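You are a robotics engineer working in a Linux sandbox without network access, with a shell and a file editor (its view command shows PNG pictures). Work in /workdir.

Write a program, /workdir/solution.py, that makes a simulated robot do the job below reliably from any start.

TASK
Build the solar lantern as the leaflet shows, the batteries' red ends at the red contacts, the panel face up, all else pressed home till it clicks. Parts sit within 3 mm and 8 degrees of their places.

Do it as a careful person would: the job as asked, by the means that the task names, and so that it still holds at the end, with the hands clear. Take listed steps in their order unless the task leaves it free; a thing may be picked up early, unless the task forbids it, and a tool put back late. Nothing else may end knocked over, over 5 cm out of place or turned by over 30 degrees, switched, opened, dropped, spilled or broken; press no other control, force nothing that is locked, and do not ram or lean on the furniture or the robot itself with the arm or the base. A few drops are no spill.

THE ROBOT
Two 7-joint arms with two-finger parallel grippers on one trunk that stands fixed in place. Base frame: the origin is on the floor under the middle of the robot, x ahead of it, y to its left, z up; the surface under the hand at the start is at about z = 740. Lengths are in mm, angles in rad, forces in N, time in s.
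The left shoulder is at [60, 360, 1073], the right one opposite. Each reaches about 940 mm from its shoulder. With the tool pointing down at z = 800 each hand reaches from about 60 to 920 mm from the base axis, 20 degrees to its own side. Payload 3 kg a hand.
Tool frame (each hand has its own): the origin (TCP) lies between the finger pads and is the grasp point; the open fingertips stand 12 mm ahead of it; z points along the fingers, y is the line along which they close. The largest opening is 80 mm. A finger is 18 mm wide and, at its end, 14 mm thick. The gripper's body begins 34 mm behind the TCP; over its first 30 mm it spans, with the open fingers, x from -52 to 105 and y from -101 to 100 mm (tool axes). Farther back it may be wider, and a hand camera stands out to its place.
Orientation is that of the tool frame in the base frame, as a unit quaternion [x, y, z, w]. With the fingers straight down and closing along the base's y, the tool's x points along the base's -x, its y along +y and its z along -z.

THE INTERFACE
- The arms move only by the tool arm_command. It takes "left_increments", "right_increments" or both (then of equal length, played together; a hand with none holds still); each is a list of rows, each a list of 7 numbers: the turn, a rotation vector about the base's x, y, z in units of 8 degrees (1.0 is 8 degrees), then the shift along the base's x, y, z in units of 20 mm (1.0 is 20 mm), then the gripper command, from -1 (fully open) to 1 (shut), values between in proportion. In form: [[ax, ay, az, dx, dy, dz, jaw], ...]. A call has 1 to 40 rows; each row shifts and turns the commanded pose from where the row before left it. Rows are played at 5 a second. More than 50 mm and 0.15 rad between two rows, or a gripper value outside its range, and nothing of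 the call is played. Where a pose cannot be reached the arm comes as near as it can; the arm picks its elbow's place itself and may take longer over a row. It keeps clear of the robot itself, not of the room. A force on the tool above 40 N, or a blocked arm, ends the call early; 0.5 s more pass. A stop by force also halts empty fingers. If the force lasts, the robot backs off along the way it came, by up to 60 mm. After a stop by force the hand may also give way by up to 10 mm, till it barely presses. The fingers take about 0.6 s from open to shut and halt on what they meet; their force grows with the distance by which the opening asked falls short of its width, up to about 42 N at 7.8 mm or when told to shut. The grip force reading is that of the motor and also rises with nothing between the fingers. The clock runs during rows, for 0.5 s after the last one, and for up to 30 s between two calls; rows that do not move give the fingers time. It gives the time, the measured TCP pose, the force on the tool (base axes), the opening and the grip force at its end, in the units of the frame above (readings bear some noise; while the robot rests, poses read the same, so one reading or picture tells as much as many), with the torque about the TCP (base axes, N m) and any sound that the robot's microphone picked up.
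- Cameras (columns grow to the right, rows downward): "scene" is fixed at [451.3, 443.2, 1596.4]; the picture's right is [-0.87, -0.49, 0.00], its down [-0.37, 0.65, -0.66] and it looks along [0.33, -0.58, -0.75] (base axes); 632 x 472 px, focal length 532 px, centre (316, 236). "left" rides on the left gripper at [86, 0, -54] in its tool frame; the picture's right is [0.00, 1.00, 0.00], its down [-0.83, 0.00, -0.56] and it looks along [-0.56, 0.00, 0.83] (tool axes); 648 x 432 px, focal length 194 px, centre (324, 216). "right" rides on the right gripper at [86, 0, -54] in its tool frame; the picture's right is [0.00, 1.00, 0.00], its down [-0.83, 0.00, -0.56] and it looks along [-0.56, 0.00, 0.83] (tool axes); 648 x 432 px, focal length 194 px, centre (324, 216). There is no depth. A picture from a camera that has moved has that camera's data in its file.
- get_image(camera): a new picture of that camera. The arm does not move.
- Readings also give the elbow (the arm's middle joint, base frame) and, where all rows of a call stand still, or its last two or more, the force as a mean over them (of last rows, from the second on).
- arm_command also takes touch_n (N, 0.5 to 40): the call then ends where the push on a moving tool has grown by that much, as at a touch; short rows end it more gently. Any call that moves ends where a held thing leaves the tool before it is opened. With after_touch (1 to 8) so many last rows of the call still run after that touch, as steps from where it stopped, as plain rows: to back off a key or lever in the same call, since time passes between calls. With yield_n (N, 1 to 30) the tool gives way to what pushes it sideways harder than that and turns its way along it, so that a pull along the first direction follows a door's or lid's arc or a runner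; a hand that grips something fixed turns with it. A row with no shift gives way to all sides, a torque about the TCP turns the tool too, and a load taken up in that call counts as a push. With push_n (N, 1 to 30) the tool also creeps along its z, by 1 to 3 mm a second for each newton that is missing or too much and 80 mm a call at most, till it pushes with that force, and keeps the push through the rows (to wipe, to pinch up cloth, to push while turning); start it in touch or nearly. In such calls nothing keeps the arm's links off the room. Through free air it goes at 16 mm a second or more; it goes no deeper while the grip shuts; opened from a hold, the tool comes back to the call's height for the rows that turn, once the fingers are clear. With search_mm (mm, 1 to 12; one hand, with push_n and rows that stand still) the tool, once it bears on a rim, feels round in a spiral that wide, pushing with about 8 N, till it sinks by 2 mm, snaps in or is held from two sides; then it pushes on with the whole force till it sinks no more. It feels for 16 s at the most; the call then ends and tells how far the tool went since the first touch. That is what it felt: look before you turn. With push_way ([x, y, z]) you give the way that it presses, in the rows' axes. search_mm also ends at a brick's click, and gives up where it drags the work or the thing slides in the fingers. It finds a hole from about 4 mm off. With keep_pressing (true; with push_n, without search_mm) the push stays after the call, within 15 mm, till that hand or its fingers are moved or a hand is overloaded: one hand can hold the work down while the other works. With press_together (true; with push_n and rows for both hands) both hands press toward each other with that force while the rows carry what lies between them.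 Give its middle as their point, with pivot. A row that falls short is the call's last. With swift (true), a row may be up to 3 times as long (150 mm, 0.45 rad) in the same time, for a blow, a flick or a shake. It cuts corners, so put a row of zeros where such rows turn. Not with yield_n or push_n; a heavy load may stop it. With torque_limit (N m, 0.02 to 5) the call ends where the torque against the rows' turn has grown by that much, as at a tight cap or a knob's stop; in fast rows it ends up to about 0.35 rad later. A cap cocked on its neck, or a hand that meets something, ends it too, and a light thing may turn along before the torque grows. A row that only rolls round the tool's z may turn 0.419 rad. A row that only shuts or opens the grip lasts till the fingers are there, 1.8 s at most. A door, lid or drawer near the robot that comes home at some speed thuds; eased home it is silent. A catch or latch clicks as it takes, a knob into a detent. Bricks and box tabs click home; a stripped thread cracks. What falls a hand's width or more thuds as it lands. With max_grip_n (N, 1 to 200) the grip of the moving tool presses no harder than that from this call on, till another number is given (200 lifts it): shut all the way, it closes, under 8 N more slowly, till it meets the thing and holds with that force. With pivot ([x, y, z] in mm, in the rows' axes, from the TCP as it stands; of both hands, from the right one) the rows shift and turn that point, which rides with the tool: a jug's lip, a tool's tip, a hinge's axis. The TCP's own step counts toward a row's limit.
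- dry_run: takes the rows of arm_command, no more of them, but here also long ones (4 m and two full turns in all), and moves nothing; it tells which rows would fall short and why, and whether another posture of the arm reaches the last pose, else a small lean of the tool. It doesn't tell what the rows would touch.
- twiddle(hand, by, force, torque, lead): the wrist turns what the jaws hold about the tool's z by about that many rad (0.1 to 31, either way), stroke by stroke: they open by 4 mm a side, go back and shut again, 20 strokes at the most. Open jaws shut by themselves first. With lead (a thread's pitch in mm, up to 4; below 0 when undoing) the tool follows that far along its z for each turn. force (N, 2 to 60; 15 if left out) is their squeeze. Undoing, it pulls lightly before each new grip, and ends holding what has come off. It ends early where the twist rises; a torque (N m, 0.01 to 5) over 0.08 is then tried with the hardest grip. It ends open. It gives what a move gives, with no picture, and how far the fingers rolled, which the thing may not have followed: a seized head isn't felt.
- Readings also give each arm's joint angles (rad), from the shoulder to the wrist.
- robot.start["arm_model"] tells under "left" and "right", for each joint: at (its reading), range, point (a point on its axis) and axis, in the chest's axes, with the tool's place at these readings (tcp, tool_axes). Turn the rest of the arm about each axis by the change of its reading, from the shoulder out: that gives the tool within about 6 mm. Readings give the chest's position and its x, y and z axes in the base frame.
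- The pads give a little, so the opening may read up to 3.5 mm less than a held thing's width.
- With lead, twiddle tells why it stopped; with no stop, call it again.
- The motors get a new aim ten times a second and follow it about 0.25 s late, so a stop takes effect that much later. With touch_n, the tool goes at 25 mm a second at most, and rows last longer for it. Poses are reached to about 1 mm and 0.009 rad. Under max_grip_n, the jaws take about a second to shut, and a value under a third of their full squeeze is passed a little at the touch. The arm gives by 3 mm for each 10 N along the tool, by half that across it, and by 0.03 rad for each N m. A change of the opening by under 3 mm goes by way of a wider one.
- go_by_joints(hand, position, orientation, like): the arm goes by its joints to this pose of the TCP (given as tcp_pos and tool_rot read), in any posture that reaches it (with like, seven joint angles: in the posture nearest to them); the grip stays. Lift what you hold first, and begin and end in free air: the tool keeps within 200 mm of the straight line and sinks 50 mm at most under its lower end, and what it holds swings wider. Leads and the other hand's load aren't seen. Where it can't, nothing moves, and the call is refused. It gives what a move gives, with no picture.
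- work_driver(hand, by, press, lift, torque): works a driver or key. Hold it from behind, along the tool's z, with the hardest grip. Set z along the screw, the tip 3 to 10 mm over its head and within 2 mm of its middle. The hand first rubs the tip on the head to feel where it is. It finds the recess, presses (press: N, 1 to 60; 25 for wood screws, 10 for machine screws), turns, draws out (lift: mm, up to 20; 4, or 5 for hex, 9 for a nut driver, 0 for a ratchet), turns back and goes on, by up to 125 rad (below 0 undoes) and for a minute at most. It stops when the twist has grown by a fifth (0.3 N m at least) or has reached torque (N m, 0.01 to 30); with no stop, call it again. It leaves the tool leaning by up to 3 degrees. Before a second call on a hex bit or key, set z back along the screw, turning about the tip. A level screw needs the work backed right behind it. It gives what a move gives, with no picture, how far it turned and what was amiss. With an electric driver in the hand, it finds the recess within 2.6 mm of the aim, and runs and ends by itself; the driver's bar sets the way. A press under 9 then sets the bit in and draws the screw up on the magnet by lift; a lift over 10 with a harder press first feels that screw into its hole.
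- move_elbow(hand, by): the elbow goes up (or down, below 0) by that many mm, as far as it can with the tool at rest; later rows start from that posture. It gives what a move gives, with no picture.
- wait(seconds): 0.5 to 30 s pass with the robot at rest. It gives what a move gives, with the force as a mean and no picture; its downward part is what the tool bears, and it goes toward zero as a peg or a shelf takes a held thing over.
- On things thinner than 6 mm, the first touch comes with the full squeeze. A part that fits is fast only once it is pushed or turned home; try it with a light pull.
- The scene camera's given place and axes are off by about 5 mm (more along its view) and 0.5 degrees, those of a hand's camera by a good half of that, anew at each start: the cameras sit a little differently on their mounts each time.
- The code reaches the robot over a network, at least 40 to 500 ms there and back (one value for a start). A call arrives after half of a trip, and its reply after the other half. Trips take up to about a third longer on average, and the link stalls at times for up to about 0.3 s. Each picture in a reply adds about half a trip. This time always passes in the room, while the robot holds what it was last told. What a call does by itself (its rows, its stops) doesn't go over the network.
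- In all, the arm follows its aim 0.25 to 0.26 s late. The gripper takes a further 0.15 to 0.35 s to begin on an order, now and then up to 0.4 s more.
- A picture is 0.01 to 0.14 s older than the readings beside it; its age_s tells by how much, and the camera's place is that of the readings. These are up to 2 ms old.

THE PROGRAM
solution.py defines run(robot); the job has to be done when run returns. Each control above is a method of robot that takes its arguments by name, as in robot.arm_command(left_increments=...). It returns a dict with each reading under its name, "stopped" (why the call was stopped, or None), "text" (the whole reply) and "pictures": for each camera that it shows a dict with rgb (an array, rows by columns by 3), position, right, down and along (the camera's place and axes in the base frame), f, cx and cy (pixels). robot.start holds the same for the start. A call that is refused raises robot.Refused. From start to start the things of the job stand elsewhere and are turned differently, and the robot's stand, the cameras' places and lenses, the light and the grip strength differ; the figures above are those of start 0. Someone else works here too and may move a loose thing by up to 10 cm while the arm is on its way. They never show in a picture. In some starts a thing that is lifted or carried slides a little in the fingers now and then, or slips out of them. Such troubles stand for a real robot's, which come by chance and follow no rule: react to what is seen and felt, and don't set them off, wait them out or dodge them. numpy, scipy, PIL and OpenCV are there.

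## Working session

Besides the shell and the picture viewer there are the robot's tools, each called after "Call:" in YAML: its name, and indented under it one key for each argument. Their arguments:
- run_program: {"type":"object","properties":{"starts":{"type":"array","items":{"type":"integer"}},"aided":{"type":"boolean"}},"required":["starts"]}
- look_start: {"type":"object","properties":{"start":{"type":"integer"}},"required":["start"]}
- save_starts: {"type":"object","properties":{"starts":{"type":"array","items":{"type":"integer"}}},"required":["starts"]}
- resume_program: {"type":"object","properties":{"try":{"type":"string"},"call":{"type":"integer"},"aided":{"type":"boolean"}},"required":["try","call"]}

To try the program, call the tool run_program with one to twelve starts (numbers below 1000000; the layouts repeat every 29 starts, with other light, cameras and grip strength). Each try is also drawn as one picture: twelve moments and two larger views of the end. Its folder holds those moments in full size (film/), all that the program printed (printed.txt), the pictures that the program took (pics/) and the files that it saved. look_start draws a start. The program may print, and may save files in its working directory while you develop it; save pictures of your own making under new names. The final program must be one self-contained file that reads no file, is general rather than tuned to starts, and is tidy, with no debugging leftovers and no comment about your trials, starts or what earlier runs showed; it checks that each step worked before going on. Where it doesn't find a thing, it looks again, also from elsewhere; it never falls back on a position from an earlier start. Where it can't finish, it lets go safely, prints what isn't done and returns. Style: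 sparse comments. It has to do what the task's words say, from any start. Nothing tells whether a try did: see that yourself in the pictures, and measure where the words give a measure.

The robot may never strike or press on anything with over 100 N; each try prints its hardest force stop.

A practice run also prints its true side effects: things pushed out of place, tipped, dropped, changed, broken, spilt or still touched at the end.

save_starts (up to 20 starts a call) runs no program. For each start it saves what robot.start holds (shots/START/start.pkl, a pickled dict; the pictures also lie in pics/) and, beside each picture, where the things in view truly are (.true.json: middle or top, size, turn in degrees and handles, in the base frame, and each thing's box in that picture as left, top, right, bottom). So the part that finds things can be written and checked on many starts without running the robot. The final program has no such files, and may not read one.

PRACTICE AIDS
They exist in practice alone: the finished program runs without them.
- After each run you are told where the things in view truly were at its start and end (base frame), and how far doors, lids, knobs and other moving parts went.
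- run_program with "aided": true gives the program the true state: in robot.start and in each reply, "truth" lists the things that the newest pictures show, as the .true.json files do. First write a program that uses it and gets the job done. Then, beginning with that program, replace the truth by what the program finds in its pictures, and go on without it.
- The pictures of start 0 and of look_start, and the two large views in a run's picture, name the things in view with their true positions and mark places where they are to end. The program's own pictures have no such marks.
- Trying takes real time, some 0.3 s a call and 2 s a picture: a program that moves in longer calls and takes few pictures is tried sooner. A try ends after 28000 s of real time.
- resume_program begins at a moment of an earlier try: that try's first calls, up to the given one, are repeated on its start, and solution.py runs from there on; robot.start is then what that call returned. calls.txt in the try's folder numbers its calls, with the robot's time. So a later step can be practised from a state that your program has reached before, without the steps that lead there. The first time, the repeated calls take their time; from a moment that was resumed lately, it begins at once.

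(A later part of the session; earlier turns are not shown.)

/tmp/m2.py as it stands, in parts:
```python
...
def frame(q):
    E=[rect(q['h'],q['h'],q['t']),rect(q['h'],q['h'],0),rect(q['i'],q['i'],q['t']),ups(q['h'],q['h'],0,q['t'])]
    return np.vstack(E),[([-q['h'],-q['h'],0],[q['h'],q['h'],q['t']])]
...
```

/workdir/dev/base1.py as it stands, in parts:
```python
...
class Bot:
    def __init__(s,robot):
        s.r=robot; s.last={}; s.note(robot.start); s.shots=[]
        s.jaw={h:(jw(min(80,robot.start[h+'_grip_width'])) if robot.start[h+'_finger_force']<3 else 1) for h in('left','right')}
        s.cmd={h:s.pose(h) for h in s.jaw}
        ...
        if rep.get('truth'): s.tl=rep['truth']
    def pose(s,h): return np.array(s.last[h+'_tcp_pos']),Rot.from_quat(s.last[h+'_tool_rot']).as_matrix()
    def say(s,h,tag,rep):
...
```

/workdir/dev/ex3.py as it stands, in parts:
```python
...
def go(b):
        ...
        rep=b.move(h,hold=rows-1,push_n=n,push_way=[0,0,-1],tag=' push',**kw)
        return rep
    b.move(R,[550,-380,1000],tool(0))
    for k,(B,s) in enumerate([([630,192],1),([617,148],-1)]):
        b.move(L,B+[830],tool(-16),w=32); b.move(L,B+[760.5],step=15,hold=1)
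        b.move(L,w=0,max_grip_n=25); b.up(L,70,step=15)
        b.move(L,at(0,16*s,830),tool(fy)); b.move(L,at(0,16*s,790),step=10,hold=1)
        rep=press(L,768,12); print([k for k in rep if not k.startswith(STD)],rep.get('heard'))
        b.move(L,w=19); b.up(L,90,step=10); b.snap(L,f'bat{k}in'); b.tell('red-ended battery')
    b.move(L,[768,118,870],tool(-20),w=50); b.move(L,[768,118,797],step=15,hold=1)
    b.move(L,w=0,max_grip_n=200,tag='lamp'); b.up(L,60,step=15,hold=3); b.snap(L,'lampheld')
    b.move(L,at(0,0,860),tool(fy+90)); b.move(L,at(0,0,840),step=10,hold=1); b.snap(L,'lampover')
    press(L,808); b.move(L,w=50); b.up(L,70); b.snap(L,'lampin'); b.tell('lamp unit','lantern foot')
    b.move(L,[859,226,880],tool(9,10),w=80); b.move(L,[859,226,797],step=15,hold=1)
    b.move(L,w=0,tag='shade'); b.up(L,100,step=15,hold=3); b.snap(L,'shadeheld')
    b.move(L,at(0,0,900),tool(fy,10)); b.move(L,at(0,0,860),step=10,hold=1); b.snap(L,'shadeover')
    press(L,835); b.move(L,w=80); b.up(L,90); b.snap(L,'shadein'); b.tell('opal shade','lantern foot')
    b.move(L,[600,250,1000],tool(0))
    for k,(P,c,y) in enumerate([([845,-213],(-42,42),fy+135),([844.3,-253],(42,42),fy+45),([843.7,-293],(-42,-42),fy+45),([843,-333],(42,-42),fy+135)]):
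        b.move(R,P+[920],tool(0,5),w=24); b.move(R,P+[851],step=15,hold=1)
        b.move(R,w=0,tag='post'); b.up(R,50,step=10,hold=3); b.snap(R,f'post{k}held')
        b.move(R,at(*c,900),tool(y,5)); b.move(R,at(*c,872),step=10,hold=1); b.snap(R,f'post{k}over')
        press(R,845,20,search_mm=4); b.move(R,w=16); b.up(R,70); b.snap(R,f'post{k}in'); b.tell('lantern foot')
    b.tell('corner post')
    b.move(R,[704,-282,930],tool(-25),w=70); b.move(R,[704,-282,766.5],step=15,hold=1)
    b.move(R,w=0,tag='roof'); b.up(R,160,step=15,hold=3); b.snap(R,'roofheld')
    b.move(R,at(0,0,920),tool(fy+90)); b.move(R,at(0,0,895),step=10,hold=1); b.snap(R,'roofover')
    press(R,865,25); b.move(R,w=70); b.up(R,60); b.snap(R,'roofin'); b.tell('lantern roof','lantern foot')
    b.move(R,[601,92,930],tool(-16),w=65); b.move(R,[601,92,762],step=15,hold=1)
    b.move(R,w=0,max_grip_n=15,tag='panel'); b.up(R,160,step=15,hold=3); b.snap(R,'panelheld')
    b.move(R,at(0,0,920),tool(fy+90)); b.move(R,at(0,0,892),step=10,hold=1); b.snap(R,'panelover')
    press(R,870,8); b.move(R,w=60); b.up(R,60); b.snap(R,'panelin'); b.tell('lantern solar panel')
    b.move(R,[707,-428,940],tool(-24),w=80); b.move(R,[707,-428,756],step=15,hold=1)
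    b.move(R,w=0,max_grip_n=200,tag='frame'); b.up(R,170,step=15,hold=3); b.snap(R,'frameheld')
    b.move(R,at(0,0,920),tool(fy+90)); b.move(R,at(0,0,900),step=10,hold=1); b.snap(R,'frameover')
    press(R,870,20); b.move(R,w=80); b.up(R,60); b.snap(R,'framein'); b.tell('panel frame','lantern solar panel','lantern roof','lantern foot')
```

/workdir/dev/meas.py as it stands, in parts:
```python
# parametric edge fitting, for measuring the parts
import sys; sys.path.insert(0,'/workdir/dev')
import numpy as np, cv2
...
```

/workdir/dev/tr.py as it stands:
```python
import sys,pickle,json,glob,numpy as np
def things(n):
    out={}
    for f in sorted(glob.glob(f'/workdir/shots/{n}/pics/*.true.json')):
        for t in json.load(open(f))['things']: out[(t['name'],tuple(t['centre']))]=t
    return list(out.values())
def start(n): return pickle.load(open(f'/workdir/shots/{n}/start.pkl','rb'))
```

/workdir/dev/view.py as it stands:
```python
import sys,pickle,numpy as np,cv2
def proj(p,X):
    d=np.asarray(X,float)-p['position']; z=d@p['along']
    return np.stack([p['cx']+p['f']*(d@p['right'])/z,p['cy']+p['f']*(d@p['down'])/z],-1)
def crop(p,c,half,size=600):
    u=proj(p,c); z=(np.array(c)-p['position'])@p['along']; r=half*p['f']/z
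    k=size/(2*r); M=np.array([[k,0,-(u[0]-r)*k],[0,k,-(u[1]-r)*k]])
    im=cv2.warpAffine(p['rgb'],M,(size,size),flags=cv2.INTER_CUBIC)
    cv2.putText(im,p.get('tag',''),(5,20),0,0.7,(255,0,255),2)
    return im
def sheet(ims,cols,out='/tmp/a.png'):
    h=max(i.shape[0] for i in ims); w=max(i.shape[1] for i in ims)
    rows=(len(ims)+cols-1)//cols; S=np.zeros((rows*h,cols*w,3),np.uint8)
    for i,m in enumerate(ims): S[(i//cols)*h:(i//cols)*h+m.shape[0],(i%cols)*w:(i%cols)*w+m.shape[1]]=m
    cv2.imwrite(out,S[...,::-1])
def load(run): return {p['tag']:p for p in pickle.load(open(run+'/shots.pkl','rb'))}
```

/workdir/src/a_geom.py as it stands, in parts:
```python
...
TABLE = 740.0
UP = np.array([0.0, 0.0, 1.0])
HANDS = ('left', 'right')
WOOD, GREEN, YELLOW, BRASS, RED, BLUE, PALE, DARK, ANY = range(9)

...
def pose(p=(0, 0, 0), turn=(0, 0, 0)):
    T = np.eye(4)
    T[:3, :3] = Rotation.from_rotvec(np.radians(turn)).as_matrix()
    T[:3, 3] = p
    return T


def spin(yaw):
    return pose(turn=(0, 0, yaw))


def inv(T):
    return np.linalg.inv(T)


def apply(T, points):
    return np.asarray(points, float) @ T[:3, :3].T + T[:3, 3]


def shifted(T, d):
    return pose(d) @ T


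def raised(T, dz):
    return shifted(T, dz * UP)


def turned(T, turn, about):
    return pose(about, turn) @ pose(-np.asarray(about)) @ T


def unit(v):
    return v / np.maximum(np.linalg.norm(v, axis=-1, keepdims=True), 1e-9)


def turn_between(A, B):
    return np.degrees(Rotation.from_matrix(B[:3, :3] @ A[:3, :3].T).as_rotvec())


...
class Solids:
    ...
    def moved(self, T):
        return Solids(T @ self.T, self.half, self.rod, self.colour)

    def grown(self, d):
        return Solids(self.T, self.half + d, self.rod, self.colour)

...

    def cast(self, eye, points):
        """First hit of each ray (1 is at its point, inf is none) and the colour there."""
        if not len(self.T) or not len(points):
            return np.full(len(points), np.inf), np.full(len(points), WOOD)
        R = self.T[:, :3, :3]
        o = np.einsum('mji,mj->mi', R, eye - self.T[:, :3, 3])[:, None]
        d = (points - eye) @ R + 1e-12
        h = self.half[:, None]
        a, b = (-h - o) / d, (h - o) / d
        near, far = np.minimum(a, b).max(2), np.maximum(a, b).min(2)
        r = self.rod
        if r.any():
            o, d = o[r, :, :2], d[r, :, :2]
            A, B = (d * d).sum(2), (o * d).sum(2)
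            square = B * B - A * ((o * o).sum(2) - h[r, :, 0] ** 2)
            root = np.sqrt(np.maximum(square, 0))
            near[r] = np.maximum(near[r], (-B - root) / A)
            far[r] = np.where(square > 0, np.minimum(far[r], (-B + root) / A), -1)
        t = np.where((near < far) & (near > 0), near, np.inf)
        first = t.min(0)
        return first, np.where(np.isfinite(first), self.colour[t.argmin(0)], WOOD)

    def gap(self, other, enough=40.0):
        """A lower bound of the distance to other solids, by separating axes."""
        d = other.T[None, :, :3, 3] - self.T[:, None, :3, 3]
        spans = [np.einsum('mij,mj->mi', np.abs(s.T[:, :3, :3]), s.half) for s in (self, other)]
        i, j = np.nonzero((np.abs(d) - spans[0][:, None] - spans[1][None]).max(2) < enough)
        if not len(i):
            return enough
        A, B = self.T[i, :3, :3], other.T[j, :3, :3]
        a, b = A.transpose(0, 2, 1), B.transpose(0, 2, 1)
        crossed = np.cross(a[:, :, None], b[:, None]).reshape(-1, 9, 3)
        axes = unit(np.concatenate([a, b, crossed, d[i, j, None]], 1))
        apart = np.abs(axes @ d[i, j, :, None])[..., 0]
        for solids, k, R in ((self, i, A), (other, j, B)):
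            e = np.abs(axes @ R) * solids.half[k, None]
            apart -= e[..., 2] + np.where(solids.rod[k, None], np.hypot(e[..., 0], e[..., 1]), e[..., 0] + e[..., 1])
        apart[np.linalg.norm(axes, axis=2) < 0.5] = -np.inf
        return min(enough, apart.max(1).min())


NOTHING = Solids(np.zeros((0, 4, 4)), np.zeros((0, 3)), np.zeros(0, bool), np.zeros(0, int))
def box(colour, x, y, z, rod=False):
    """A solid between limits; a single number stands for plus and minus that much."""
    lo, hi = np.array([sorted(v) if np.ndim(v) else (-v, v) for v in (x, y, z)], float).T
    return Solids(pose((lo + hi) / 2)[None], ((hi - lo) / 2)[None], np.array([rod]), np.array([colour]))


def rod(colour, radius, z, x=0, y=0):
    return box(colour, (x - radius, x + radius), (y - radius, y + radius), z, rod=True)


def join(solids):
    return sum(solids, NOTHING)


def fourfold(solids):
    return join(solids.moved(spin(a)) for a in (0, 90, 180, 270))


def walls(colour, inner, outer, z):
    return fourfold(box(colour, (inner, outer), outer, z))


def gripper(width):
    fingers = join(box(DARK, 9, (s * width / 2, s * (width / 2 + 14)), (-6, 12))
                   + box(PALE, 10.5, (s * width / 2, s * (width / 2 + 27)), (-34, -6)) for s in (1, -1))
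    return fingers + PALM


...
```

```bash
cd /workdir; cat > src/b_shapes.py <<'E'


# ---------------------------------------------------------------- the parts

class Kind:
    """A sort of thing: z is up and 0 at its underside, and it looks the same after a turn by period."""

    def __init__(self, name, solids, key, period):
        self.name, self.solids, self.key, self.period = name, solids, key, period


SIGNS = list(itertools.product((1, -1), (1, -1)))
ON_SIDE = pose(turn=(0, 90, 0))

FOOT = Kind('foot', box(GREEN, 52, 52, (0, 16)) + box(DARK, 29.5, 29.5, (16, 18.7))
            + fourfold(rod(DARK, 4.2, (16, 16.1), 42, 42))
            + join(box(RED if a > 0 else PALE, (25.8 * a, 28 * a), (10 * b, 22 * b), (18.7, 33)) for a, b in SIGNS),
            GREEN, 360)
BATTERY = Kind('battery', (rod(DARK, 7, (-25, 13)) + rod(RED, 7, (13, 25))).moved(raised(ON_SIDE, 7)), RED, 360)
LAMP = Kind('lamp unit', box(PALE, 33, 33, (0, 27)) + box(PALE, 23.6, 23.6, (27, 33)) + rod(PALE, 9, (33, 67)), PALE, 90)
SHADE = Kind('shade', walls(PALE, 24, 27, (0, 67)) + walls(GREEN, 24, 27, (67, 72)), PALE, 90)
POST = Kind('post', rod(GOLD, 4, (0, 112)) + rod(GOLD, 2, (112, 117)), GOLD, 0)
ROOF = Kind('roof', box(GREEN, 52, 52, (8, 13)) + box(GREEN, 23, 23, (0, 8)) + box(GREEN, 22, 22, (13, 23))
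            + fourfold(rod(ANY, 5, (13, 13.1), 42, 42)), GREEN, 90)
PANEL = Kind('solar panel', box(BLUE, 22, 22, (0, 3)), BLUE, 180)
FRAME = Kind('panel frame', walls(GOLD, 19.6, 29, (0, 17)), GOLD, 90)
REST = Kind('parts rest', box(PALE, 85, 40, (0, 6)), PALE, 360)
HOLDER = Kind('post holder', box(PALE, 85, 25, (0, 25)), PALE, 180)
LEAFLET = Kind('leaflet', box(PALE, 210, (0, 4), (0, 305)).moved(pose((0, -96, 2), (-30, 0, 0))), PALE, 360)

LOADS = {REST: [(BATTERY, pose((x, 0, 6), (0, 0, 90))) for x in (-15, -60)] + [(PANEL, pose((45, 0, 15)))],
         HOLDER: [(POST, pose((x, 0, 5))) for x in (-60, -20, 20, 60)]}


class Thing:
    """A thing in the room. What it carries moves with it."""

    def __init__(self, kind, T):
        self.kind, self.T, self.load, self.carrier = kind, T, [], None

    def family(self):
        return [self] + self.load

    def solids(self, T=None):
        own = join(t.kind.solids.moved(t.T) for t in self.family())
        return own if T is None else own.moved(T @ inv(self.T))

    def middle(self):
        return self.kind.solids.moved(self.T).T[:, :3, 3].mean(0)

    def put(self, T):
        change = T @ inv(self.T)
        for t in self.family():
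            t.T = change @ t.T

    def ride(self, carrier):
        if self.carrier:
            self.carrier.load.remove(self)
        self.carrier = carrier
        if carrier:
            carrier.load.append(self)
E
sed -i 's/^WOOD, GREEN, YELLOW, BRASS, RED, BLUE, PALE, DARK, ANY = range(9)/WOOD, GREEN, GOLD, RED, BLUE, PALE, DARK, ANY = range(8)/' src/a_geom.py
cat > src/c_vision.py <<'E'


# ---------------------------------------------------------------- seeing

MOUNT = pose((86, 0, -54), (0, -34.25, 0)) @ spin(90)
LAST_ROW = 358
FLAT = (20, 20, 0.01, 0.01, 0.01, 20)
STILL = np.zeros((1, 3))


def ramp(v, lo, hi):
    return np.clip((v - lo) / (hi - lo), 0, 1)


class Camera:
    """What is learnt of a hand's camera: the error of its mount and the table's tint in it."""

    def __init__(self):
        self.fix, self.offsets, self.tint = np.eye(4), [], None


class Picture:
    def __init__(self, camera, shot, tcp, robot):
        self.camera, self.robot, self.f = camera, robot, shot['f']
        self.centre = np.array([shot['cx'], shot['cy']]) - 0.5
        self.given = pose(shot['position'])
        axes = np.stack([shot['right'], shot['down'], shot['along']], 1)
        self.given[:3, :3] = Rotation.from_matrix(axes).as_matrix()
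        camera.offsets.append(tcp - (self.given @ inv(MOUNT))[:3, 3])
        self.image = cv2.GaussianBlur(shot['rgb'][:LAST_ROW, :, :3].astype(np.float32), (0, 0), 0.6)
        self.size = np.array(self.image.shape[1::-1])
        self.maps = self.colour_maps()

    @property
    def T(self):
        return shifted(self.given, np.mean(self.camera.offsets, 0)) @ self.camera.fix

    @property
    def eye(self):
        return self.T[:3, 3]

    def project(self, points):
        q = apply(inv(self.T), points)
        return q[..., :2] / np.maximum(q[..., 2:], 1) * self.f + self.centre

    def rays(self, uv):
        return np.c_[(uv - self.centre) / self.f, np.ones(len(uv))] @ self.T[:3, :3].T

    def inside(self, uv, margin=0):
        return ((uv >= margin) & (uv <= self.size - 1 - margin)).all(-1)

    def colour_maps(self):
        """How far each pixel is of each colour, judged against the table's own colour."""
        log = np.log(self.image + 4)
        tone = np.stack([log[..., 0] - log[..., 1], log[..., 2] - log[..., 1]], -1)
        light = log.mean(2)
        x, y = np.mgrid[545:900:6, -520:320:6].reshape(2, -1)
        uv = self.project(np.c_[x, y, 0 * x + TABLE])
        u, v = np.round(uv[self.inside(uv)]).astype(int).T
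        if self.camera.tint is None:
            self.camera.tint = np.median(tone[v, u], 0)
        tint, level = self.camera.tint, np.median(light)
        for _ in range(3):
            wood = np.linalg.norm(tone[v, u] - tint, axis=1) < 0.04
            if wood.sum() > 50:
                tint, level = np.median(tone[v, u][wood], 0), np.median(light[v, u][wood])
        a, b = np.moveaxis(tone - tint, 2, 0)
        maps = np.zeros((ANY + 1,) + a.shape, np.float32)
        maps[GREEN] = ramp(-a, 0.13, 0.28) * ramp(-b, -0.14, -0.04)
        maps[GOLD] = ramp(-b, 0.1, 0.3) * ramp(a, -0.2, -0.05) * ramp(-b - a, -0.1, 0.05)
        maps[RED] = ramp(a, 0.15, 0.4) * (1 - maps[GOLD])
        maps[BLUE] = ramp(b, 0.2, 0.3) * ramp(-a, 0.06, 0.12)
        plain = 1 - maps.max(0)
        maps[DARK] = plain * ramp(level - light, 0.45, 0.8)
        maps[PALE] = plain * ramp(b, 0.035, 0.075) * ramp(light - level, -1.1, -0.7)
        maps[WOOD] = np.clip(1 - maps.sum(0), 0, 1)
        return maps

    def read(self, colours, points):
        uv = self.project(points)
        u, v = np.moveaxis(np.clip(np.round(uv), 0, self.size - 1).astype(int), -1, 0)
        return np.where(self.inside(uv), self.maps[colours, v, u], 0.4)

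    def hidden(self, points, others):
        return (self.robot.grown(2) + others.grown(0.7)).cast(self.eye, points)[0] < 0.99


def likeness(solids, key, pictures, others, shifts=STILL):
    """How well the colours agree with the solids at each shift, and how much of them is in view."""
    agree, area = np.zeros((ANY + 1, len(shifts))), np.zeros(ANY + 1)
    share = 0
    corners = np.array(list(itertools.product((1, -1), repeat=3)))
    corners = (solids.T[:, None, :3, 3] + (corners * (solids.half[:, None] + 5)) @ solids.T[:, :3, :3].transpose(0, 2, 1))
    for pic in pictures:
        eye = pic.eye
        uv = pic.project(corners.reshape(-1, 3))
        lo, hi = np.maximum(uv.min(0), -250), np.minimum(uv.max(0), pic.size + 250)
        if (hi < np.maximum(lo + 2, 0)).any() or (lo > pic.size).any():
            continue
        step = max(1.0, np.sqrt((hi - lo).prod() / 800))
        uv = np.mgrid[lo[0]:hi[0]:step, lo[1]:hi[1]:step].reshape(2, -1).T
        rays = pic.rays(uv)
        outer = solids.grown(5).cast(eye, eye + rays)[0]
        uv, rays, outer = (a[np.isfinite(outer)] for a in (uv, rays, outer))
        depth, colour = solids.cast(eye, eye + rays)
        skin = np.isfinite(depth)
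        points = eye + rays * np.where(skin, depth, outer)[:, None]
        seen = pic.inside(uv) & ~pic.hidden(points, others)
        halo = seen & np.isinf(solids.grown(1).cast(eye, points)[0]) & (others.cast(eye, points)[1] != key)
        share = max(share, (seen & skin).sum() / max(skin.sum(), 1))
        use = seen & skin & (colour != ANY) | halo
        values = pic.read(np.where(skin, colour, key)[use], points[use] + shifts[:, None])
        for c in np.unique(colour[use]):
            agree[c] += values[:, colour[use] == c].sum(1) * step ** 2
            area[c] += (colour[use] == c).sum() * step ** 2
    if not area[1:].any():
        return np.zeros(len(shifts)), 0
    mean = agree / np.maximum(area, 1e-9)[:, None]
    weight = np.sqrt(area[1:])
    return weight @ mean[1:] / weight.sum() * (1 - 0.8 * mean[WOOD]), share


def outline(solids, eye, step):
    """Points and directions along the solids' edges, and along the rods' sides as the eye sees them."""
    points, ways = [], []
    for T, half, is_rod in zip(solids.T, solids.half, solids.rod):
        if is_rod:
            a = np.linspace(0, 2 * np.pi, int(np.clip(2 * np.pi * half[0] / step, 8, 24)), endpoint=False)
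            for end in (1, -1) if half[2] > 0.5 else (1,):
                points.append(apply(T, np.c_[np.cos(a), np.sin(a), 0 * a + end] * half))
                ways.append(np.c_[-np.sin(a), np.cos(a), 0 * a] @ T[:3, :3].T)
            o = (eye - T[:3, 3]) @ T[:3, :3]
            a = np.arctan2(o[1], o[0]) + np.array([1, -1]) * np.arccos(min(1, half[0] / (np.hypot(*o[:2]) + 1e-9)))
            lines = [(2, np.c_[np.cos(a), np.sin(a), 0 * a])]
        else:
            lines = [(k, np.insert(SIGNS, k, 0, axis=1)) for k in range(3)]
        for k, starts in lines:
            along = np.linspace(-1, 1, int(min(2 * half[k] / step, 30)) + 2)[1:-1]
            q = (starts[:, None] + along[:, None] * np.eye(3)[k]).reshape(-1, 3)
            points.append(apply(T, q * half))
            ways.append(np.tile(T[:3, k], (len(q), 1)))
    return np.concatenate(points), np.concatenate(ways)


def clear_edges(solids, pic, others):
    """The edge points that the picture should show plainly, with their normals in the picture."""
    eye = pic.eye
    points, ways = outline(solids, eye, 3.5 * np.linalg.norm(solids.T[0, :3, 3] - eye) / pic.f)
    uv = pic.project(points)
    keep = pic.inside(uv, 5) & (solids.grown(-0.04).cast(eye, points)[0] > 0.9995) & ~pic.hidden(points, others)
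    points, ways, uv = points[keep], ways[keep], uv[keep]
    normals = unit(pic.project(points + 0.1 * ways) - uv)[:, ::-1] * (1, -1)
    depth = apply(inv(pic.T), points)[:, 2:]
    (t1, c1), (t2, c2), (_, w1), (_, w2) = (
        solids.cast(eye, eye + pic.rays(uv + s * normals) * depth) for s in (0.8, -0.8, 3.5, -3.5))
    crease = (np.abs(1 / t1 + 1 / t2 - 2) > 0.4 / pic.f) & (w1 == c1) & (w2 == c2) & (c1 != WOOD)
    keep = (c1 != c2) | crease
    return points[keep], uv[keep], normals[keep]


def find_edges(pic, uv, normals, radius):
    """The offset along each normal to a strong edge near by, and that edge's strength."""
    s = np.arange(-radius - 1, radius + 1.01, 0.25)
    profile = 0
    for side in (-0.7, 0, 0.7):
        q = uv[:, None] + s[:, None] * normals[:, None] + side * (normals[:, None, ::-1] * (1, -1))
        profile = profile + cv2.remap(pic.image, q.astype(np.float32), None, cv2.INTER_CUBIC) / 3
    slope, s = np.linalg.norm(profile[:, 4:] - profile[:, :-4], axis=2), s[2:-2]
    peak = np.zeros(slope.shape, bool)
    peak[:, 1:-1] = (slope[:, 1:-1] >= slope[:, 2:]) & (slope[:, 1:-1] > slope[:, :-2])
    i = np.clip((slope * peak * np.exp(-0.5 * (s / radius) ** 2)).argmax(1), 1, len(s) - 2)
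    k = np.arange(len(uv))
    a, b, c = slope[k, i - 1], slope[k, i], slope[k, i + 1]
    return s[i] + 0.25 * np.clip(0.5 * (a - c) / (a - 2 * b + c - 1e-9), -1, 1), b * peak[k, i]


def fit(things, pictures, others, spread=FLAT, frame=None, camera=None, radii=(4, 2.5, 1.5, 1.5)):
    """Moves the things (and corrects the camera, if given) till their edges match the pictures.

    spread tells how far a thing may shift and turn along the frame's axes and about its origin.
    Returns for each thing the share of its edges that were met.
    """
    n = 6 * len(things)
    prior = 1 / np.r_[np.tile(spread, len(things)), (3, 3, 3, 0.6, 0.6, 0.6) if camera else np.full(6, 1e-3)] ** 2
    gone = np.zeros(n + 6)
    if camera:
        gone[n:] = np.r_[camera.fix[:3, 3], turn_between(np.eye(4), camera.fix)]
    axes = np.eye(3) if frame is None else frame[:3, :3]
    for radius in radii:
        pivots = [t.middle() if frame is None else frame[:3, 3] for t in things]
        rows, offsets, owners, counts = [np.zeros((0, n + 6))], [np.zeros(0)], [np.zeros(0)], np.zeros(len(things))
        for (k, thing), pic in itertools.product(enumerate(things), pictures):
            points, uv, normals = clear_edges(thing.solids(), pic, join(t.solids() for t in things if t is not thing) + others)
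            if not len(points):
                continue
            offset, strength = find_edges(pic, uv, normals, radius)
            q = apply(inv(pic.T), points)
            g = np.c_[normals, -(normals * q[:, :2]).sum(1) / q[:, 2]] * pic.f / q[:, 2:]
            way = g @ pic.T[:3, :3].T
            J = np.zeros((len(q), n + 6))
            J[:, 6 * k:6 * k + 6] = np.c_[way @ axes, np.radians(np.cross(points - pivots[k], way) @ axes)]
            J[:, n:] = -np.c_[g, np.radians(np.cross(q, g))]
            rows.append(J[strength > 6])
            offsets.append(offset[strength > 6])
            owners.append(np.full(len(rows[-1]), k))
            counts[k] += len(q)
        J, offset, owner = np.vstack(rows), np.concatenate(offsets), np.concatenate(owners)
        step = np.zeros(n + 6)
        for scale in (radius, radius / 2, radius / 3, radius / 4, radius / 4):
            weighted = J.T / (1 + ((offset - J @ step) / scale) ** 2)
            step = np.linalg.solve(weighted @ J + np.diag(prior), weighted @ offset - prior * gone)
        gone += step
        for thing, pivot, x in zip(things, pivots, step.reshape(-1, 6)):
            thing.put(shifted(turned(thing.T, axes @ x[3:], pivot), axes @ x[:3]))
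        if camera:
            camera.fix = camera.fix @ pose(step[n:n + 3], step[n + 3:])
    met = np.abs(offset - J @ step) < 0.8
    return np.array([(met & (owner == k)).sum() for k in range(len(things))]) / np.maximum(counts, 12)


def square(reach, step):
    g = np.arange(-round(reach / step), round(reach / step) + 1) * step
    return np.array([(x, y, 0.0) for x in g for y in g])


def best_near(thing, T, pictures, others, shifts, yaws):
    """The likeness and pose of the best match among shifts and turns of the pose T."""
    middle = apply(T @ inv(thing.T), thing.middle())
    best = (0, T)
    for yaw in yaws:
        guess = turned(T, yaw * UP, middle)
        score, share = likeness(thing.solids(guess), thing.kind.key, pictures, others, shifts)
        score = score * min(1, share / 0.5) - 1e-4 * np.linalg.norm(shifts, axis=1)
        if score.max() > best[0]:
            best = (score.max(), shifted(guess, shifts[score.argmax()]))
    return best


def settle(thing, pictures, others, reach=8, spread=FLAT):
    """Fits a thing that is about where it is thought to be; returns how sure the match is."""
    yaws = (0, -4, 4, -8, 8) if thing.kind.period or thing.T[2, 2] < 0.5 else (0,)
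    thing.put(best_near(thing, thing.T, pictures, others, square(reach, reach / 5), yaws)[1])
    met = fit([thing], pictures, others, spread)[0]
    score, share = likeness(thing.solids(), thing.kind.key, pictures, others)
    return score[0] * min(1, share / 0.3) * min(1, 0.4 + met)


def seeds(thing, T, pictures, others, cell=60):
    """Places where unexplained pixels of a thing's main colour lie, each with the picture that shows most."""
    solids = thing.solids(T)
    keyed = solids[solids.colour == thing.kind.key]
    height = keyed.T[:, 2, 3].mean()
    found = {}
    for pic in pictures:
        v, u = np.nonzero(pic.maps[thing.kind.key, ::2, ::2] > 0.6)
        rays = pic.rays(2.0 * np.c_[u, v])
        rays = rays[rays[:, 2] < -0.25]
        points = pic.eye + rays * ((height - pic.eye[2]) / rays[:, 2:])
        points = points[(np.abs(points[:, :2] - (790, -100)) < (290, 520)).all(1)]
        t, colour = others.grown(2).cast(pic.eye, points)
        points = points[(t > 0.97) & (colour != thing.kind.key) & np.isinf(pic.robot.grown(3).cast(pic.eye, points)[0])]
        cells, counts = np.unique(np.round(points[:, :2] / cell).astype(int), axis=0, return_counts=True)
        for c, count in zip(map(tuple, cells), counts):
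            if count >= 3 and count > found.get(c, (0,))[0]:
                found[c] = (count, pic)
    return [(np.array(c) * cell, pic) for c, (_, pic) in found.items()]


def hunt(thing, lies, pictures, others, allowed=None):
    """Looks all over the table for a thing that lies in one of the given ways; returns how sure the find is."""
    rough = []
    for T in lies:
        period = thing.kind.period if T[2, 2] > 0.5 else 360
        middle = apply(T @ inv(thing.T), thing.middle())
        for place, pic in seeds(thing, T, pictures, others):
            guess = shifted(T, np.r_[place - middle[:2], 0])
            rough.append(best_near(thing, guess, [pic], others, square(42, 6), np.arange(0, period or 1, 15)) + (pic,))
    best, tried = (0, thing.T), []
    for score, T, pic in sorted(rough, key=lambda r: -r[0]):
        if len(tried) == 6 or score < 0.2:
            break
        if any(np.abs(T - other)[:3].max() < 0.1 for other in tried) or thing.solids(T).gap(others) < -12:
            continue
        tried.append(T)
        thing.put(T)
        settle(thing, [pic], others)
        sure = settle(thing, pictures, others, reach=4)
        if sure > best[0] and thing.solids().gap(others) > -4 and (allowed is None or allowed(thing)):
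            best = (sure, thing.T)
    thing.put(best[1])
    return best[0]
E
cat > dev/lib.py <<'E'
import sys,time; sys.path.insert(0,'/workdir/dev')
import glob
for f in sorted(glob.glob('/workdir/src/[a-y]_*.py')): exec(compile(open(f).read(),f,'exec'))
from view import sheet,crop
from tr import *
np.set_printoptions(suppress=True,precision=2,linewidth=200)
NAMES={'lantern foot':FOOT,'lantern solar panel':PANEL,'red-ended battery':BATTERY,'lamp unit':LAMP,'opal shade':SHADE,'corner post':POST,'lantern roof':ROOF,'panel frame':FRAME,'post holder':HOLDER,'parts rest':REST,'leaflet':LEAFLET}
def tool_of(s,h):
    T=pose(s[h+'_tcp_pos']); T[:3,:3]=Rotation.from_quat(s[h+'_tool_rot']).as_matrix(); return T
def picture(cam,shot,s,h):
    p=Picture(cam,shot,np.array(s[h+'_tcp_pos']),join(gripper(s[k+'_grip_width']).moved(tool_of(s,k)) for k in HANDS)[np.arange(18)!=(7 if h=='left' else 16)]); p.rgb=shot['rgb']; return p
def yaw_of(T): return np.degrees(np.arctan2(T[1,0],T[0,0]))
def draw(pic,things,others=NOTHING,c=None,half=None,size=500,k=2,tag=''):
    if c is None: o=np.zeros(2); im=cv2.resize(pic.rgb,None,fx=k,fy=k,interpolation=cv2.INTER_CUBIC); sh=.5
    else:
        u=pic.project(np.array(c)[None])[0]; r=half*pic.f/apply(inv(pic.T),c)[2]; k=size/2/r; o=u-r; sh=0
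        im=cv2.warpAffine(pic.rgb,np.array([[k,0,-o[0]*k],[0,k,-o[1]*k]]),(size,size),flags=cv2.INTER_CUBIC)
    for t in things:
        P,uv,n=clear_edges(t.solids(),pic,others+join(x.solids() for x in things if x is not t))
        for q in (uv+sh-o)*k-sh: cv2.circle(im,(int(q[0]*16),int(q[1]*16)),16,(255,0,255),-1,cv2.LINE_AA,4)
    cv2.putText(im,tag,(5,20),0,0.6,(255,0,255),2)
    return im
E
cat > /tmp/t1.py <<'E'
exec(open('/workdir/dev/lib.py').read())
print(MOUNT)
ims=[]
for n in map(int,sys.argv[1:]):
    st=start(n); pics=[picture(Camera(),st['pictures'][h],st,h) for h in HANDS]
    room=[]; line=''
    for kind in (FOOT,ROOF,LEAFLET,HOLDER,REST,SHADE,LAMP,FRAME):
        t0=time.time()
        th=Thing(kind,pose((0,0,TABLE)))
        for k,T in LOADS.get(kind,[]): Thing(k,th.T@T).ride(th)
        s=hunt(th,[th.T],pics,join(t.solids() for t in room))
        tt=[t for t in things(n) if NAMES[t['name']] is kind]
        e=np.linalg.norm(th.T[:2,3]-tt[0]['centre'][:2]) if tt else -1
        per=kind.period; ey=(yaw_of(th.T)-tt[0]['yaw']+per/2)%per-per/2 if tt else 0
        line+=f" | {kind.name[:6]} {s:.2f} {e:4.0f} {ey:4.0f} {time.time()-t0:.0f}s"
        if s>.3: room.append(th)
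    print(n,line,flush=True)
    ims+=[draw(p,room,k=1.3) for p in pics]
sheet(ims[:6],2)
E
python3 /tmp/t1.py 0 1 2
```

```text
[[  0.    -0.83  -0.56  86.  ]
 [  1.     0.     0.     0.  ]
 [  0.    -0.56   0.83 -54.  ]
 [  0.     0.     0.     1.  ]]
0  | foot 0.76    7    0 10s | roof 0.93    5   -1 3s | leafle 0.34   -1    0 12s | post h 0.77    6   -0 9s | parts  0.76    4    0 18s | shade 0.44  251    4 7s | lamp u 0.84    2   -0 6s | panel  0.88    3   -1 2s
1  | foot 0.78    2   -0 10s | roof 0.99    2    0 3s | leafle 0.55   -1    0 21s | post h 0.70    3   -0 10s | parts  0.88    3    0 22s | shade 0.86    2   -1 8s | lamp u 0.93    1    0 7s | panel  0.82    2   -1 2s
2  | foot 0.59    6    0 8s | roof 0.83    3    0 2s | leafle 0.34   -1    0 14s | post h 0.65    4   -0 10s | parts  0.76    3   -2 22s | shade 0.75    2    1 8s | lamp u 0.81    5    1 7s | panel  0.72    4    0 2s
```

View /tmp/a.png

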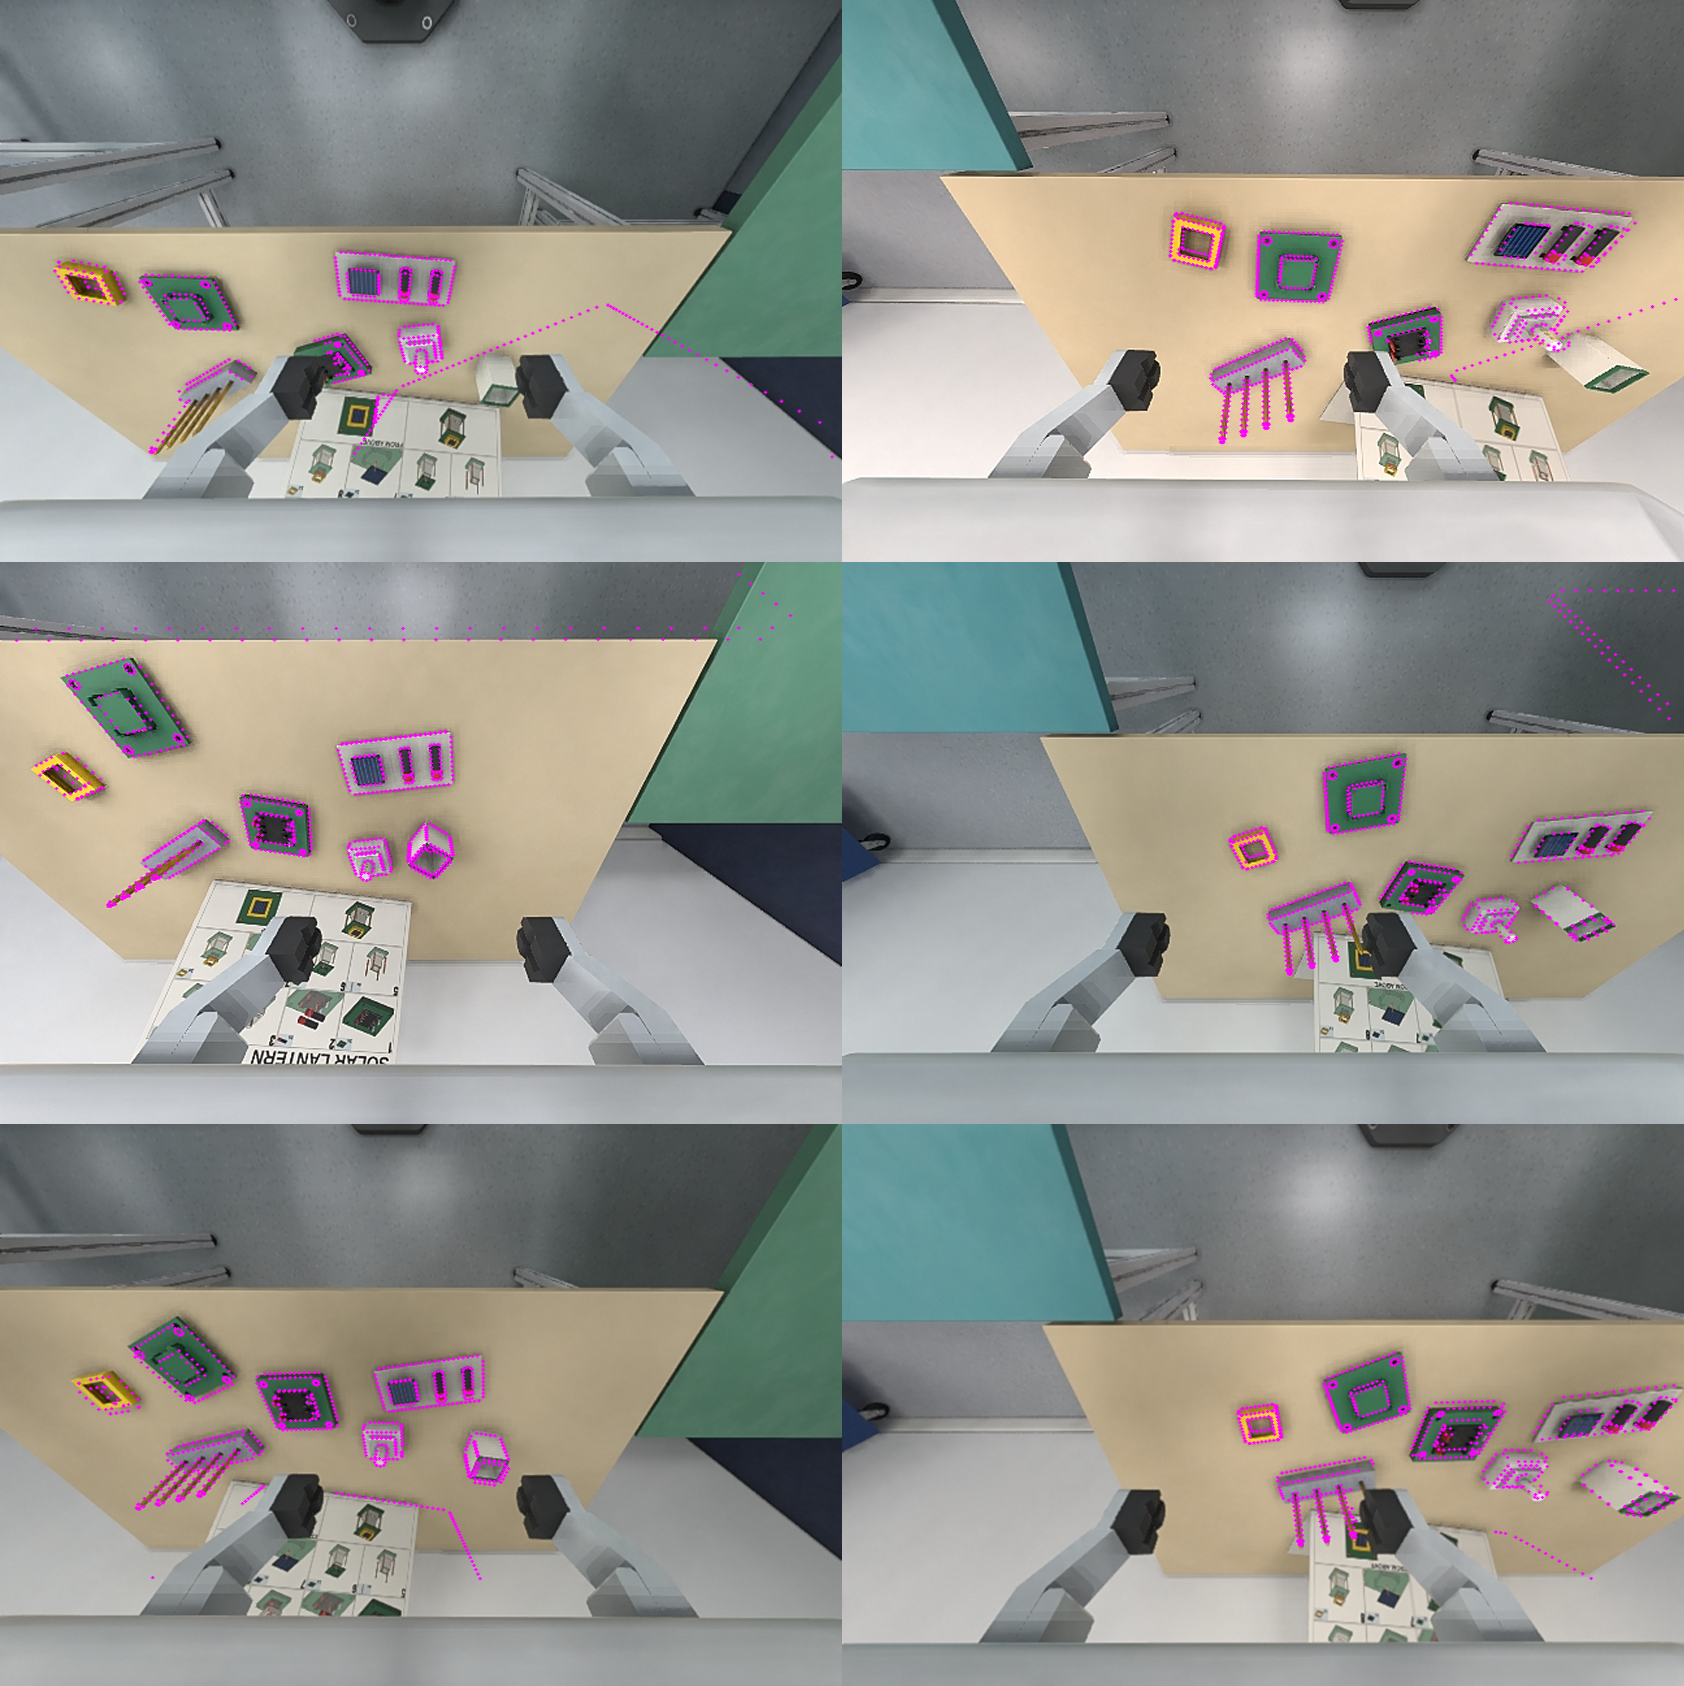

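```bash
cd /workdir; python3 - <<'E'
import re
s=open('src/a_geom.py').read()
a=s.index("    def cast(self, eye, points):"); b=s.index("    def gap(self")
s=s[:a]+'''    def cast(self, eye, points):
        """First hit of each ray (1 is at its point, inf is none) and the colour there."""
        rays, to = points - eye, self.T[:, :3, 3] - eye
        ways = unit(rays)
        middle = unit(ways.sum(0))
        cone = np.arccos(np.clip((ways @ middle).min(initial=1), -1, 1))
        size = np.linalg.norm(self.half, axis=1) / np.linalg.norm(to, axis=1)
        s = self[(size >= 1) | (np.arccos(np.clip(unit(to) @ middle, -1, 1)) < cone + np.arcsin(np.minimum(size, 1)))]
        if not len(s.T) or not len(points):
            return np.full(len(points), np.inf), np.full(len(points), WOOD)
        axes = s.T[:, :3, :3].transpose(2, 0, 1)
        o = (axes * (eye - s.T[:, :3, 3])).sum(2)[..., None]
        d = (axes.reshape(-1, 3) @ rays.T).reshape(3, len(s.T), -1) + 1e-12
        centre, spread = -o / d, s.half.T[..., None] / np.abs(d)
        near, far = (centre - spread).max(0), (centre + spread).min(0)
        r = s.rod
        if r.any():
            o, d = o[:2, r], d[:2, r]
            A, B = (d * d).sum(0), (o * d).sum(0)
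            square = B * B - A * ((o * o).sum(0) - s.half[r, :1] ** 2)
            root = np.sqrt(np.maximum(square, 0))
            near[r] = np.maximum(near[r], (-B - root) / A)
            far[r] = np.where(square > 0, np.minimum(far[r], (-B + root) / A), -1)
        t = np.where((near < far) & (near > 0), near, np.inf)
        first = t.min(0)
        return first, np.where(np.isfinite(first), s.colour[t.argmin(0)], WOOD)

'''+s[b:]
s=s.replace("    return v / np.maximum(np.linalg.norm(v, axis=-1, keepdims=True), 1e-9)","    return v / np.maximum(np.sqrt((v * v).sum(-1, keepdims=True)), 1e-9)")
open('src/a_geom.py','w').write(s)

s=open('src/b_shapes.py').read()
s=s.replace('''    def __init__(self, name, solids, key, period):
        self.name, self.solids, self.key, self.period = name, solids, key, period
''','''    def __init__(self, name, solids, key, period, hint=None):
        self.name, self.solids, self.key, self.period, self.hint = name, solids, key, period, hint or key
''')
s=s.replace("(67, 72)), PALE, 90)","(67, 72)), PALE, 90, GREEN)").replace("(0, 6)), PALE, 360)","(0, 6)), PALE, 360, BLUE)").replace("(0, 25)), PALE, 180)","(0, 25)), PALE, 180, GOLD)")
s=s.replace("box(PALE, 210, (0, 4), (0, 305)).moved(pose((0, -96, 2), (-30, 0, 0)))","box(PALE, 210, (0, 4), (0, 305)).moved(pose((0, 0, 2), (-30, 0, 0)))")
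open('src/b_shapes.py','w').write(s)

s=open('src/c_vision.py').read()
s=s.replace('''    @property
    def T(self):
        return shifted(self.given, np.mean(self.camera.offsets, 0)) @ self.camera.fix
''','''    @property
    def T(self):
        T = self.given @ self.camera.fix
        T[:3, 3] += self.camera.offset
        return T
''')
s=s.replace('''        self.fix, self.offsets, self.tint = np.eye(4), [], None
''','''        self.fix, self.offset, self.count, self.tint = np.eye(4), np.zeros(3), 0, None
''')
s=s.replace('''        camera.offsets.append(tcp - (self.given @ inv(MOUNT))[:3, 3])
''','''        camera.count += 1
        camera.offset += (tcp - (self.given @ inv(MOUNT))[:3, 3] - camera.offset) / camera.count
''')
a=s.index("def seeds("); b=s.index("def hunt(")
s=s[:a]+'''def seeds(colour, height, pictures, others, cell=50):
    """Places where unexplained pixels of a colour lie, each with the picture that shows most of them."""
    found = {}
    for pic in pictures:
        v, u = np.nonzero(pic.maps[colour, ::2, ::2] > 0.5)
        rays = pic.rays(2.0 * np.c_[u, v])
        rays = rays[rays[:, 2] < -0.25]
        points = pic.eye + rays * ((height - pic.eye[2]) / rays[:, 2:])
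        points = points[(np.abs(points[:, :2] - (790, -100)) < (270, 520)).all(1)]
        t, behind = others.grown(4).cast(pic.eye, points)
        points = points[(t > 0.95) & (behind != colour) & np.isinf(pic.robot.grown(3).cast(pic.eye, points)[0])]
        cells, counts = np.unique(np.round(points[:, :2] / cell).astype(int), axis=0, return_counts=True)
        for c, count in zip(map(tuple, cells), counts):
            if count >= 3 and count > found.get(c, (0,))[0]:
                found[c] = (count, pic)
    return [(np.array(c) * cell, pic) for c, (_, pic) in found.items()]


'''+s[b:]
s=s.replace('''        middle = apply(T @ inv(thing.T), thing.middle())
        for place, pic in seeds(thing, T, pictures, others):
            guess = shifted(T, np.r_[place - middle[:2], 0])
            rough.append(best_near(thing, guess, [pic], others, square(42, 6), np.arange(0, period or 1, 15)) + (pic,))
''','''        solids = thing.solids(T)
        spot = solids.T[solids.colour == thing.kind.hint, :3, 3].mean(0)
        for place, pic in seeds(thing.kind.hint, spot[2], pictures, others):
            guesses = [pose(np.r_[place, spot[2]], yaw * UP) @ shifted(T, -spot) for yaw in range(0, period or 1, 15)]
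            rough.append(best_near(thing, guesses, [pic], NOTHING, square(35, 7), 300) + (pic,))
''')
a=s.index("def best_near("); b=s.index("def settle(")
s=s[:a]+'''def best_near(thing, guesses, pictures, others, shifts, rays=800):
    """The likeness and pose of the best match among the guesses and their shifts."""
    best, solids = (0, guesses[0]), thing.solids(np.eye(4))
    for guess in guesses:
        score, share = likeness(solids.moved(guess), thing.kind.key, pictures, others, shifts, rays)
        score = score * min(1, share / 0.5) - 1e-4 * np.linalg.norm(shifts, axis=1)
        if score.max() > best[0]:
            best = (score.max(), shifted(guess, shifts[score.argmax()]))
    return best


'''+s[b:]
s=s.replace('''    thing.put(best_near(thing, thing.T, pictures, others, square(reach, reach / 5), yaws)[1])
''','''    guesses = [turned(thing.T, yaw * UP, thing.middle()) for yaw in yaws]
    thing.put(best_near(thing, guesses, pictures, others, square(reach, reach / 5))[1])
''')
s=s.replace("others, shifts=STILL):","others, shifts=STILL, count=800):").replace("(hi - lo).prod() / 800","(hi - lo).prod() / count")
s+='''

def find_leaflet(pictures, others):
    """The leaflet stands at the back and faces the robot; its lower part shows against the table."""
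    lower = LEAFLET.solids.T[0] @ pose((0, 0, -90))
    lower = Thing(Kind('', box(PALE, 210, 2, 62).moved(lower), PALE, 360), np.eye(4))
    guesses = [pose((x, y, TABLE), (0, 0, yaw)) for x in (870, 970) for y in (-110, 0, 110) for yaw in range(-126, -53, 6)]
    lower.put(best_near(lower, guesses, pictures, others, square(56, 8))[1])
    return settle(lower, pictures, others, reach=12), Thing(LEAFLET, lower.T)
'''
open('src/c_vision.py','w').write(s)
s=open('/tmp/t1.py').read()
s=s.replace("print(MOUNT)\n","").replace("        s=hunt(th,[th.T],pics,join(t.solids() for t in room))","        if kind is LEAFLET: s,th=find_leaflet(pics,join(t.solids() for t in room))\n        else: s=hunt(th,[th.T],pics,join(t.solids() for t in room))").replace("(FOOT,ROOF,LEAFLET,HOLDER,REST,SHADE,LAMP,FRAME)","(LEAFLET,ROOF,FOOT,FRAME,REST,SHADE,LAMP,HOLDER)").replace("k=1.3","k=1")
open('/tmp/t1.py','w').write(s)
E
export OMP_NUM_THREADS=1 OPENBLAS_NUM_THREADS=1; python3 /tmp/t1.py 0 1 2
```

```text
0  | leafle 0.57   -1    0 1s | roof 0.93    5   -1 1s | foot 0.74    5    3 2s | panel  0.89    3   -1 1s | parts  0.76    4    0 0s | shade 0.77   10   -1 1s | lamp u 0.83    1    0 1s | post h 0.77    6   -0 1s
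1  | leafle 0.56   -1    0 1s | roof 0.99    2    0 1s | foot 0.78    2   -0 2s | panel  0.83    2   -1 1s | parts  0.88    3    0 0s | shade 0.86    2   -1 1s | lamp u 0.93    1    0 1s | post h 0.77    3   -0 1s
2  | leafle 0.28   -1    0 1s | roof 0.84    3    0 1s | foot 0.59    6    0 2s | panel  0.72    4    0 1s | parts  0.76    3   -2 1s | shade 0.75    2    1 1s | lamp u 0.85    1    2 1s | post h 0.64    4   -0 1s
```

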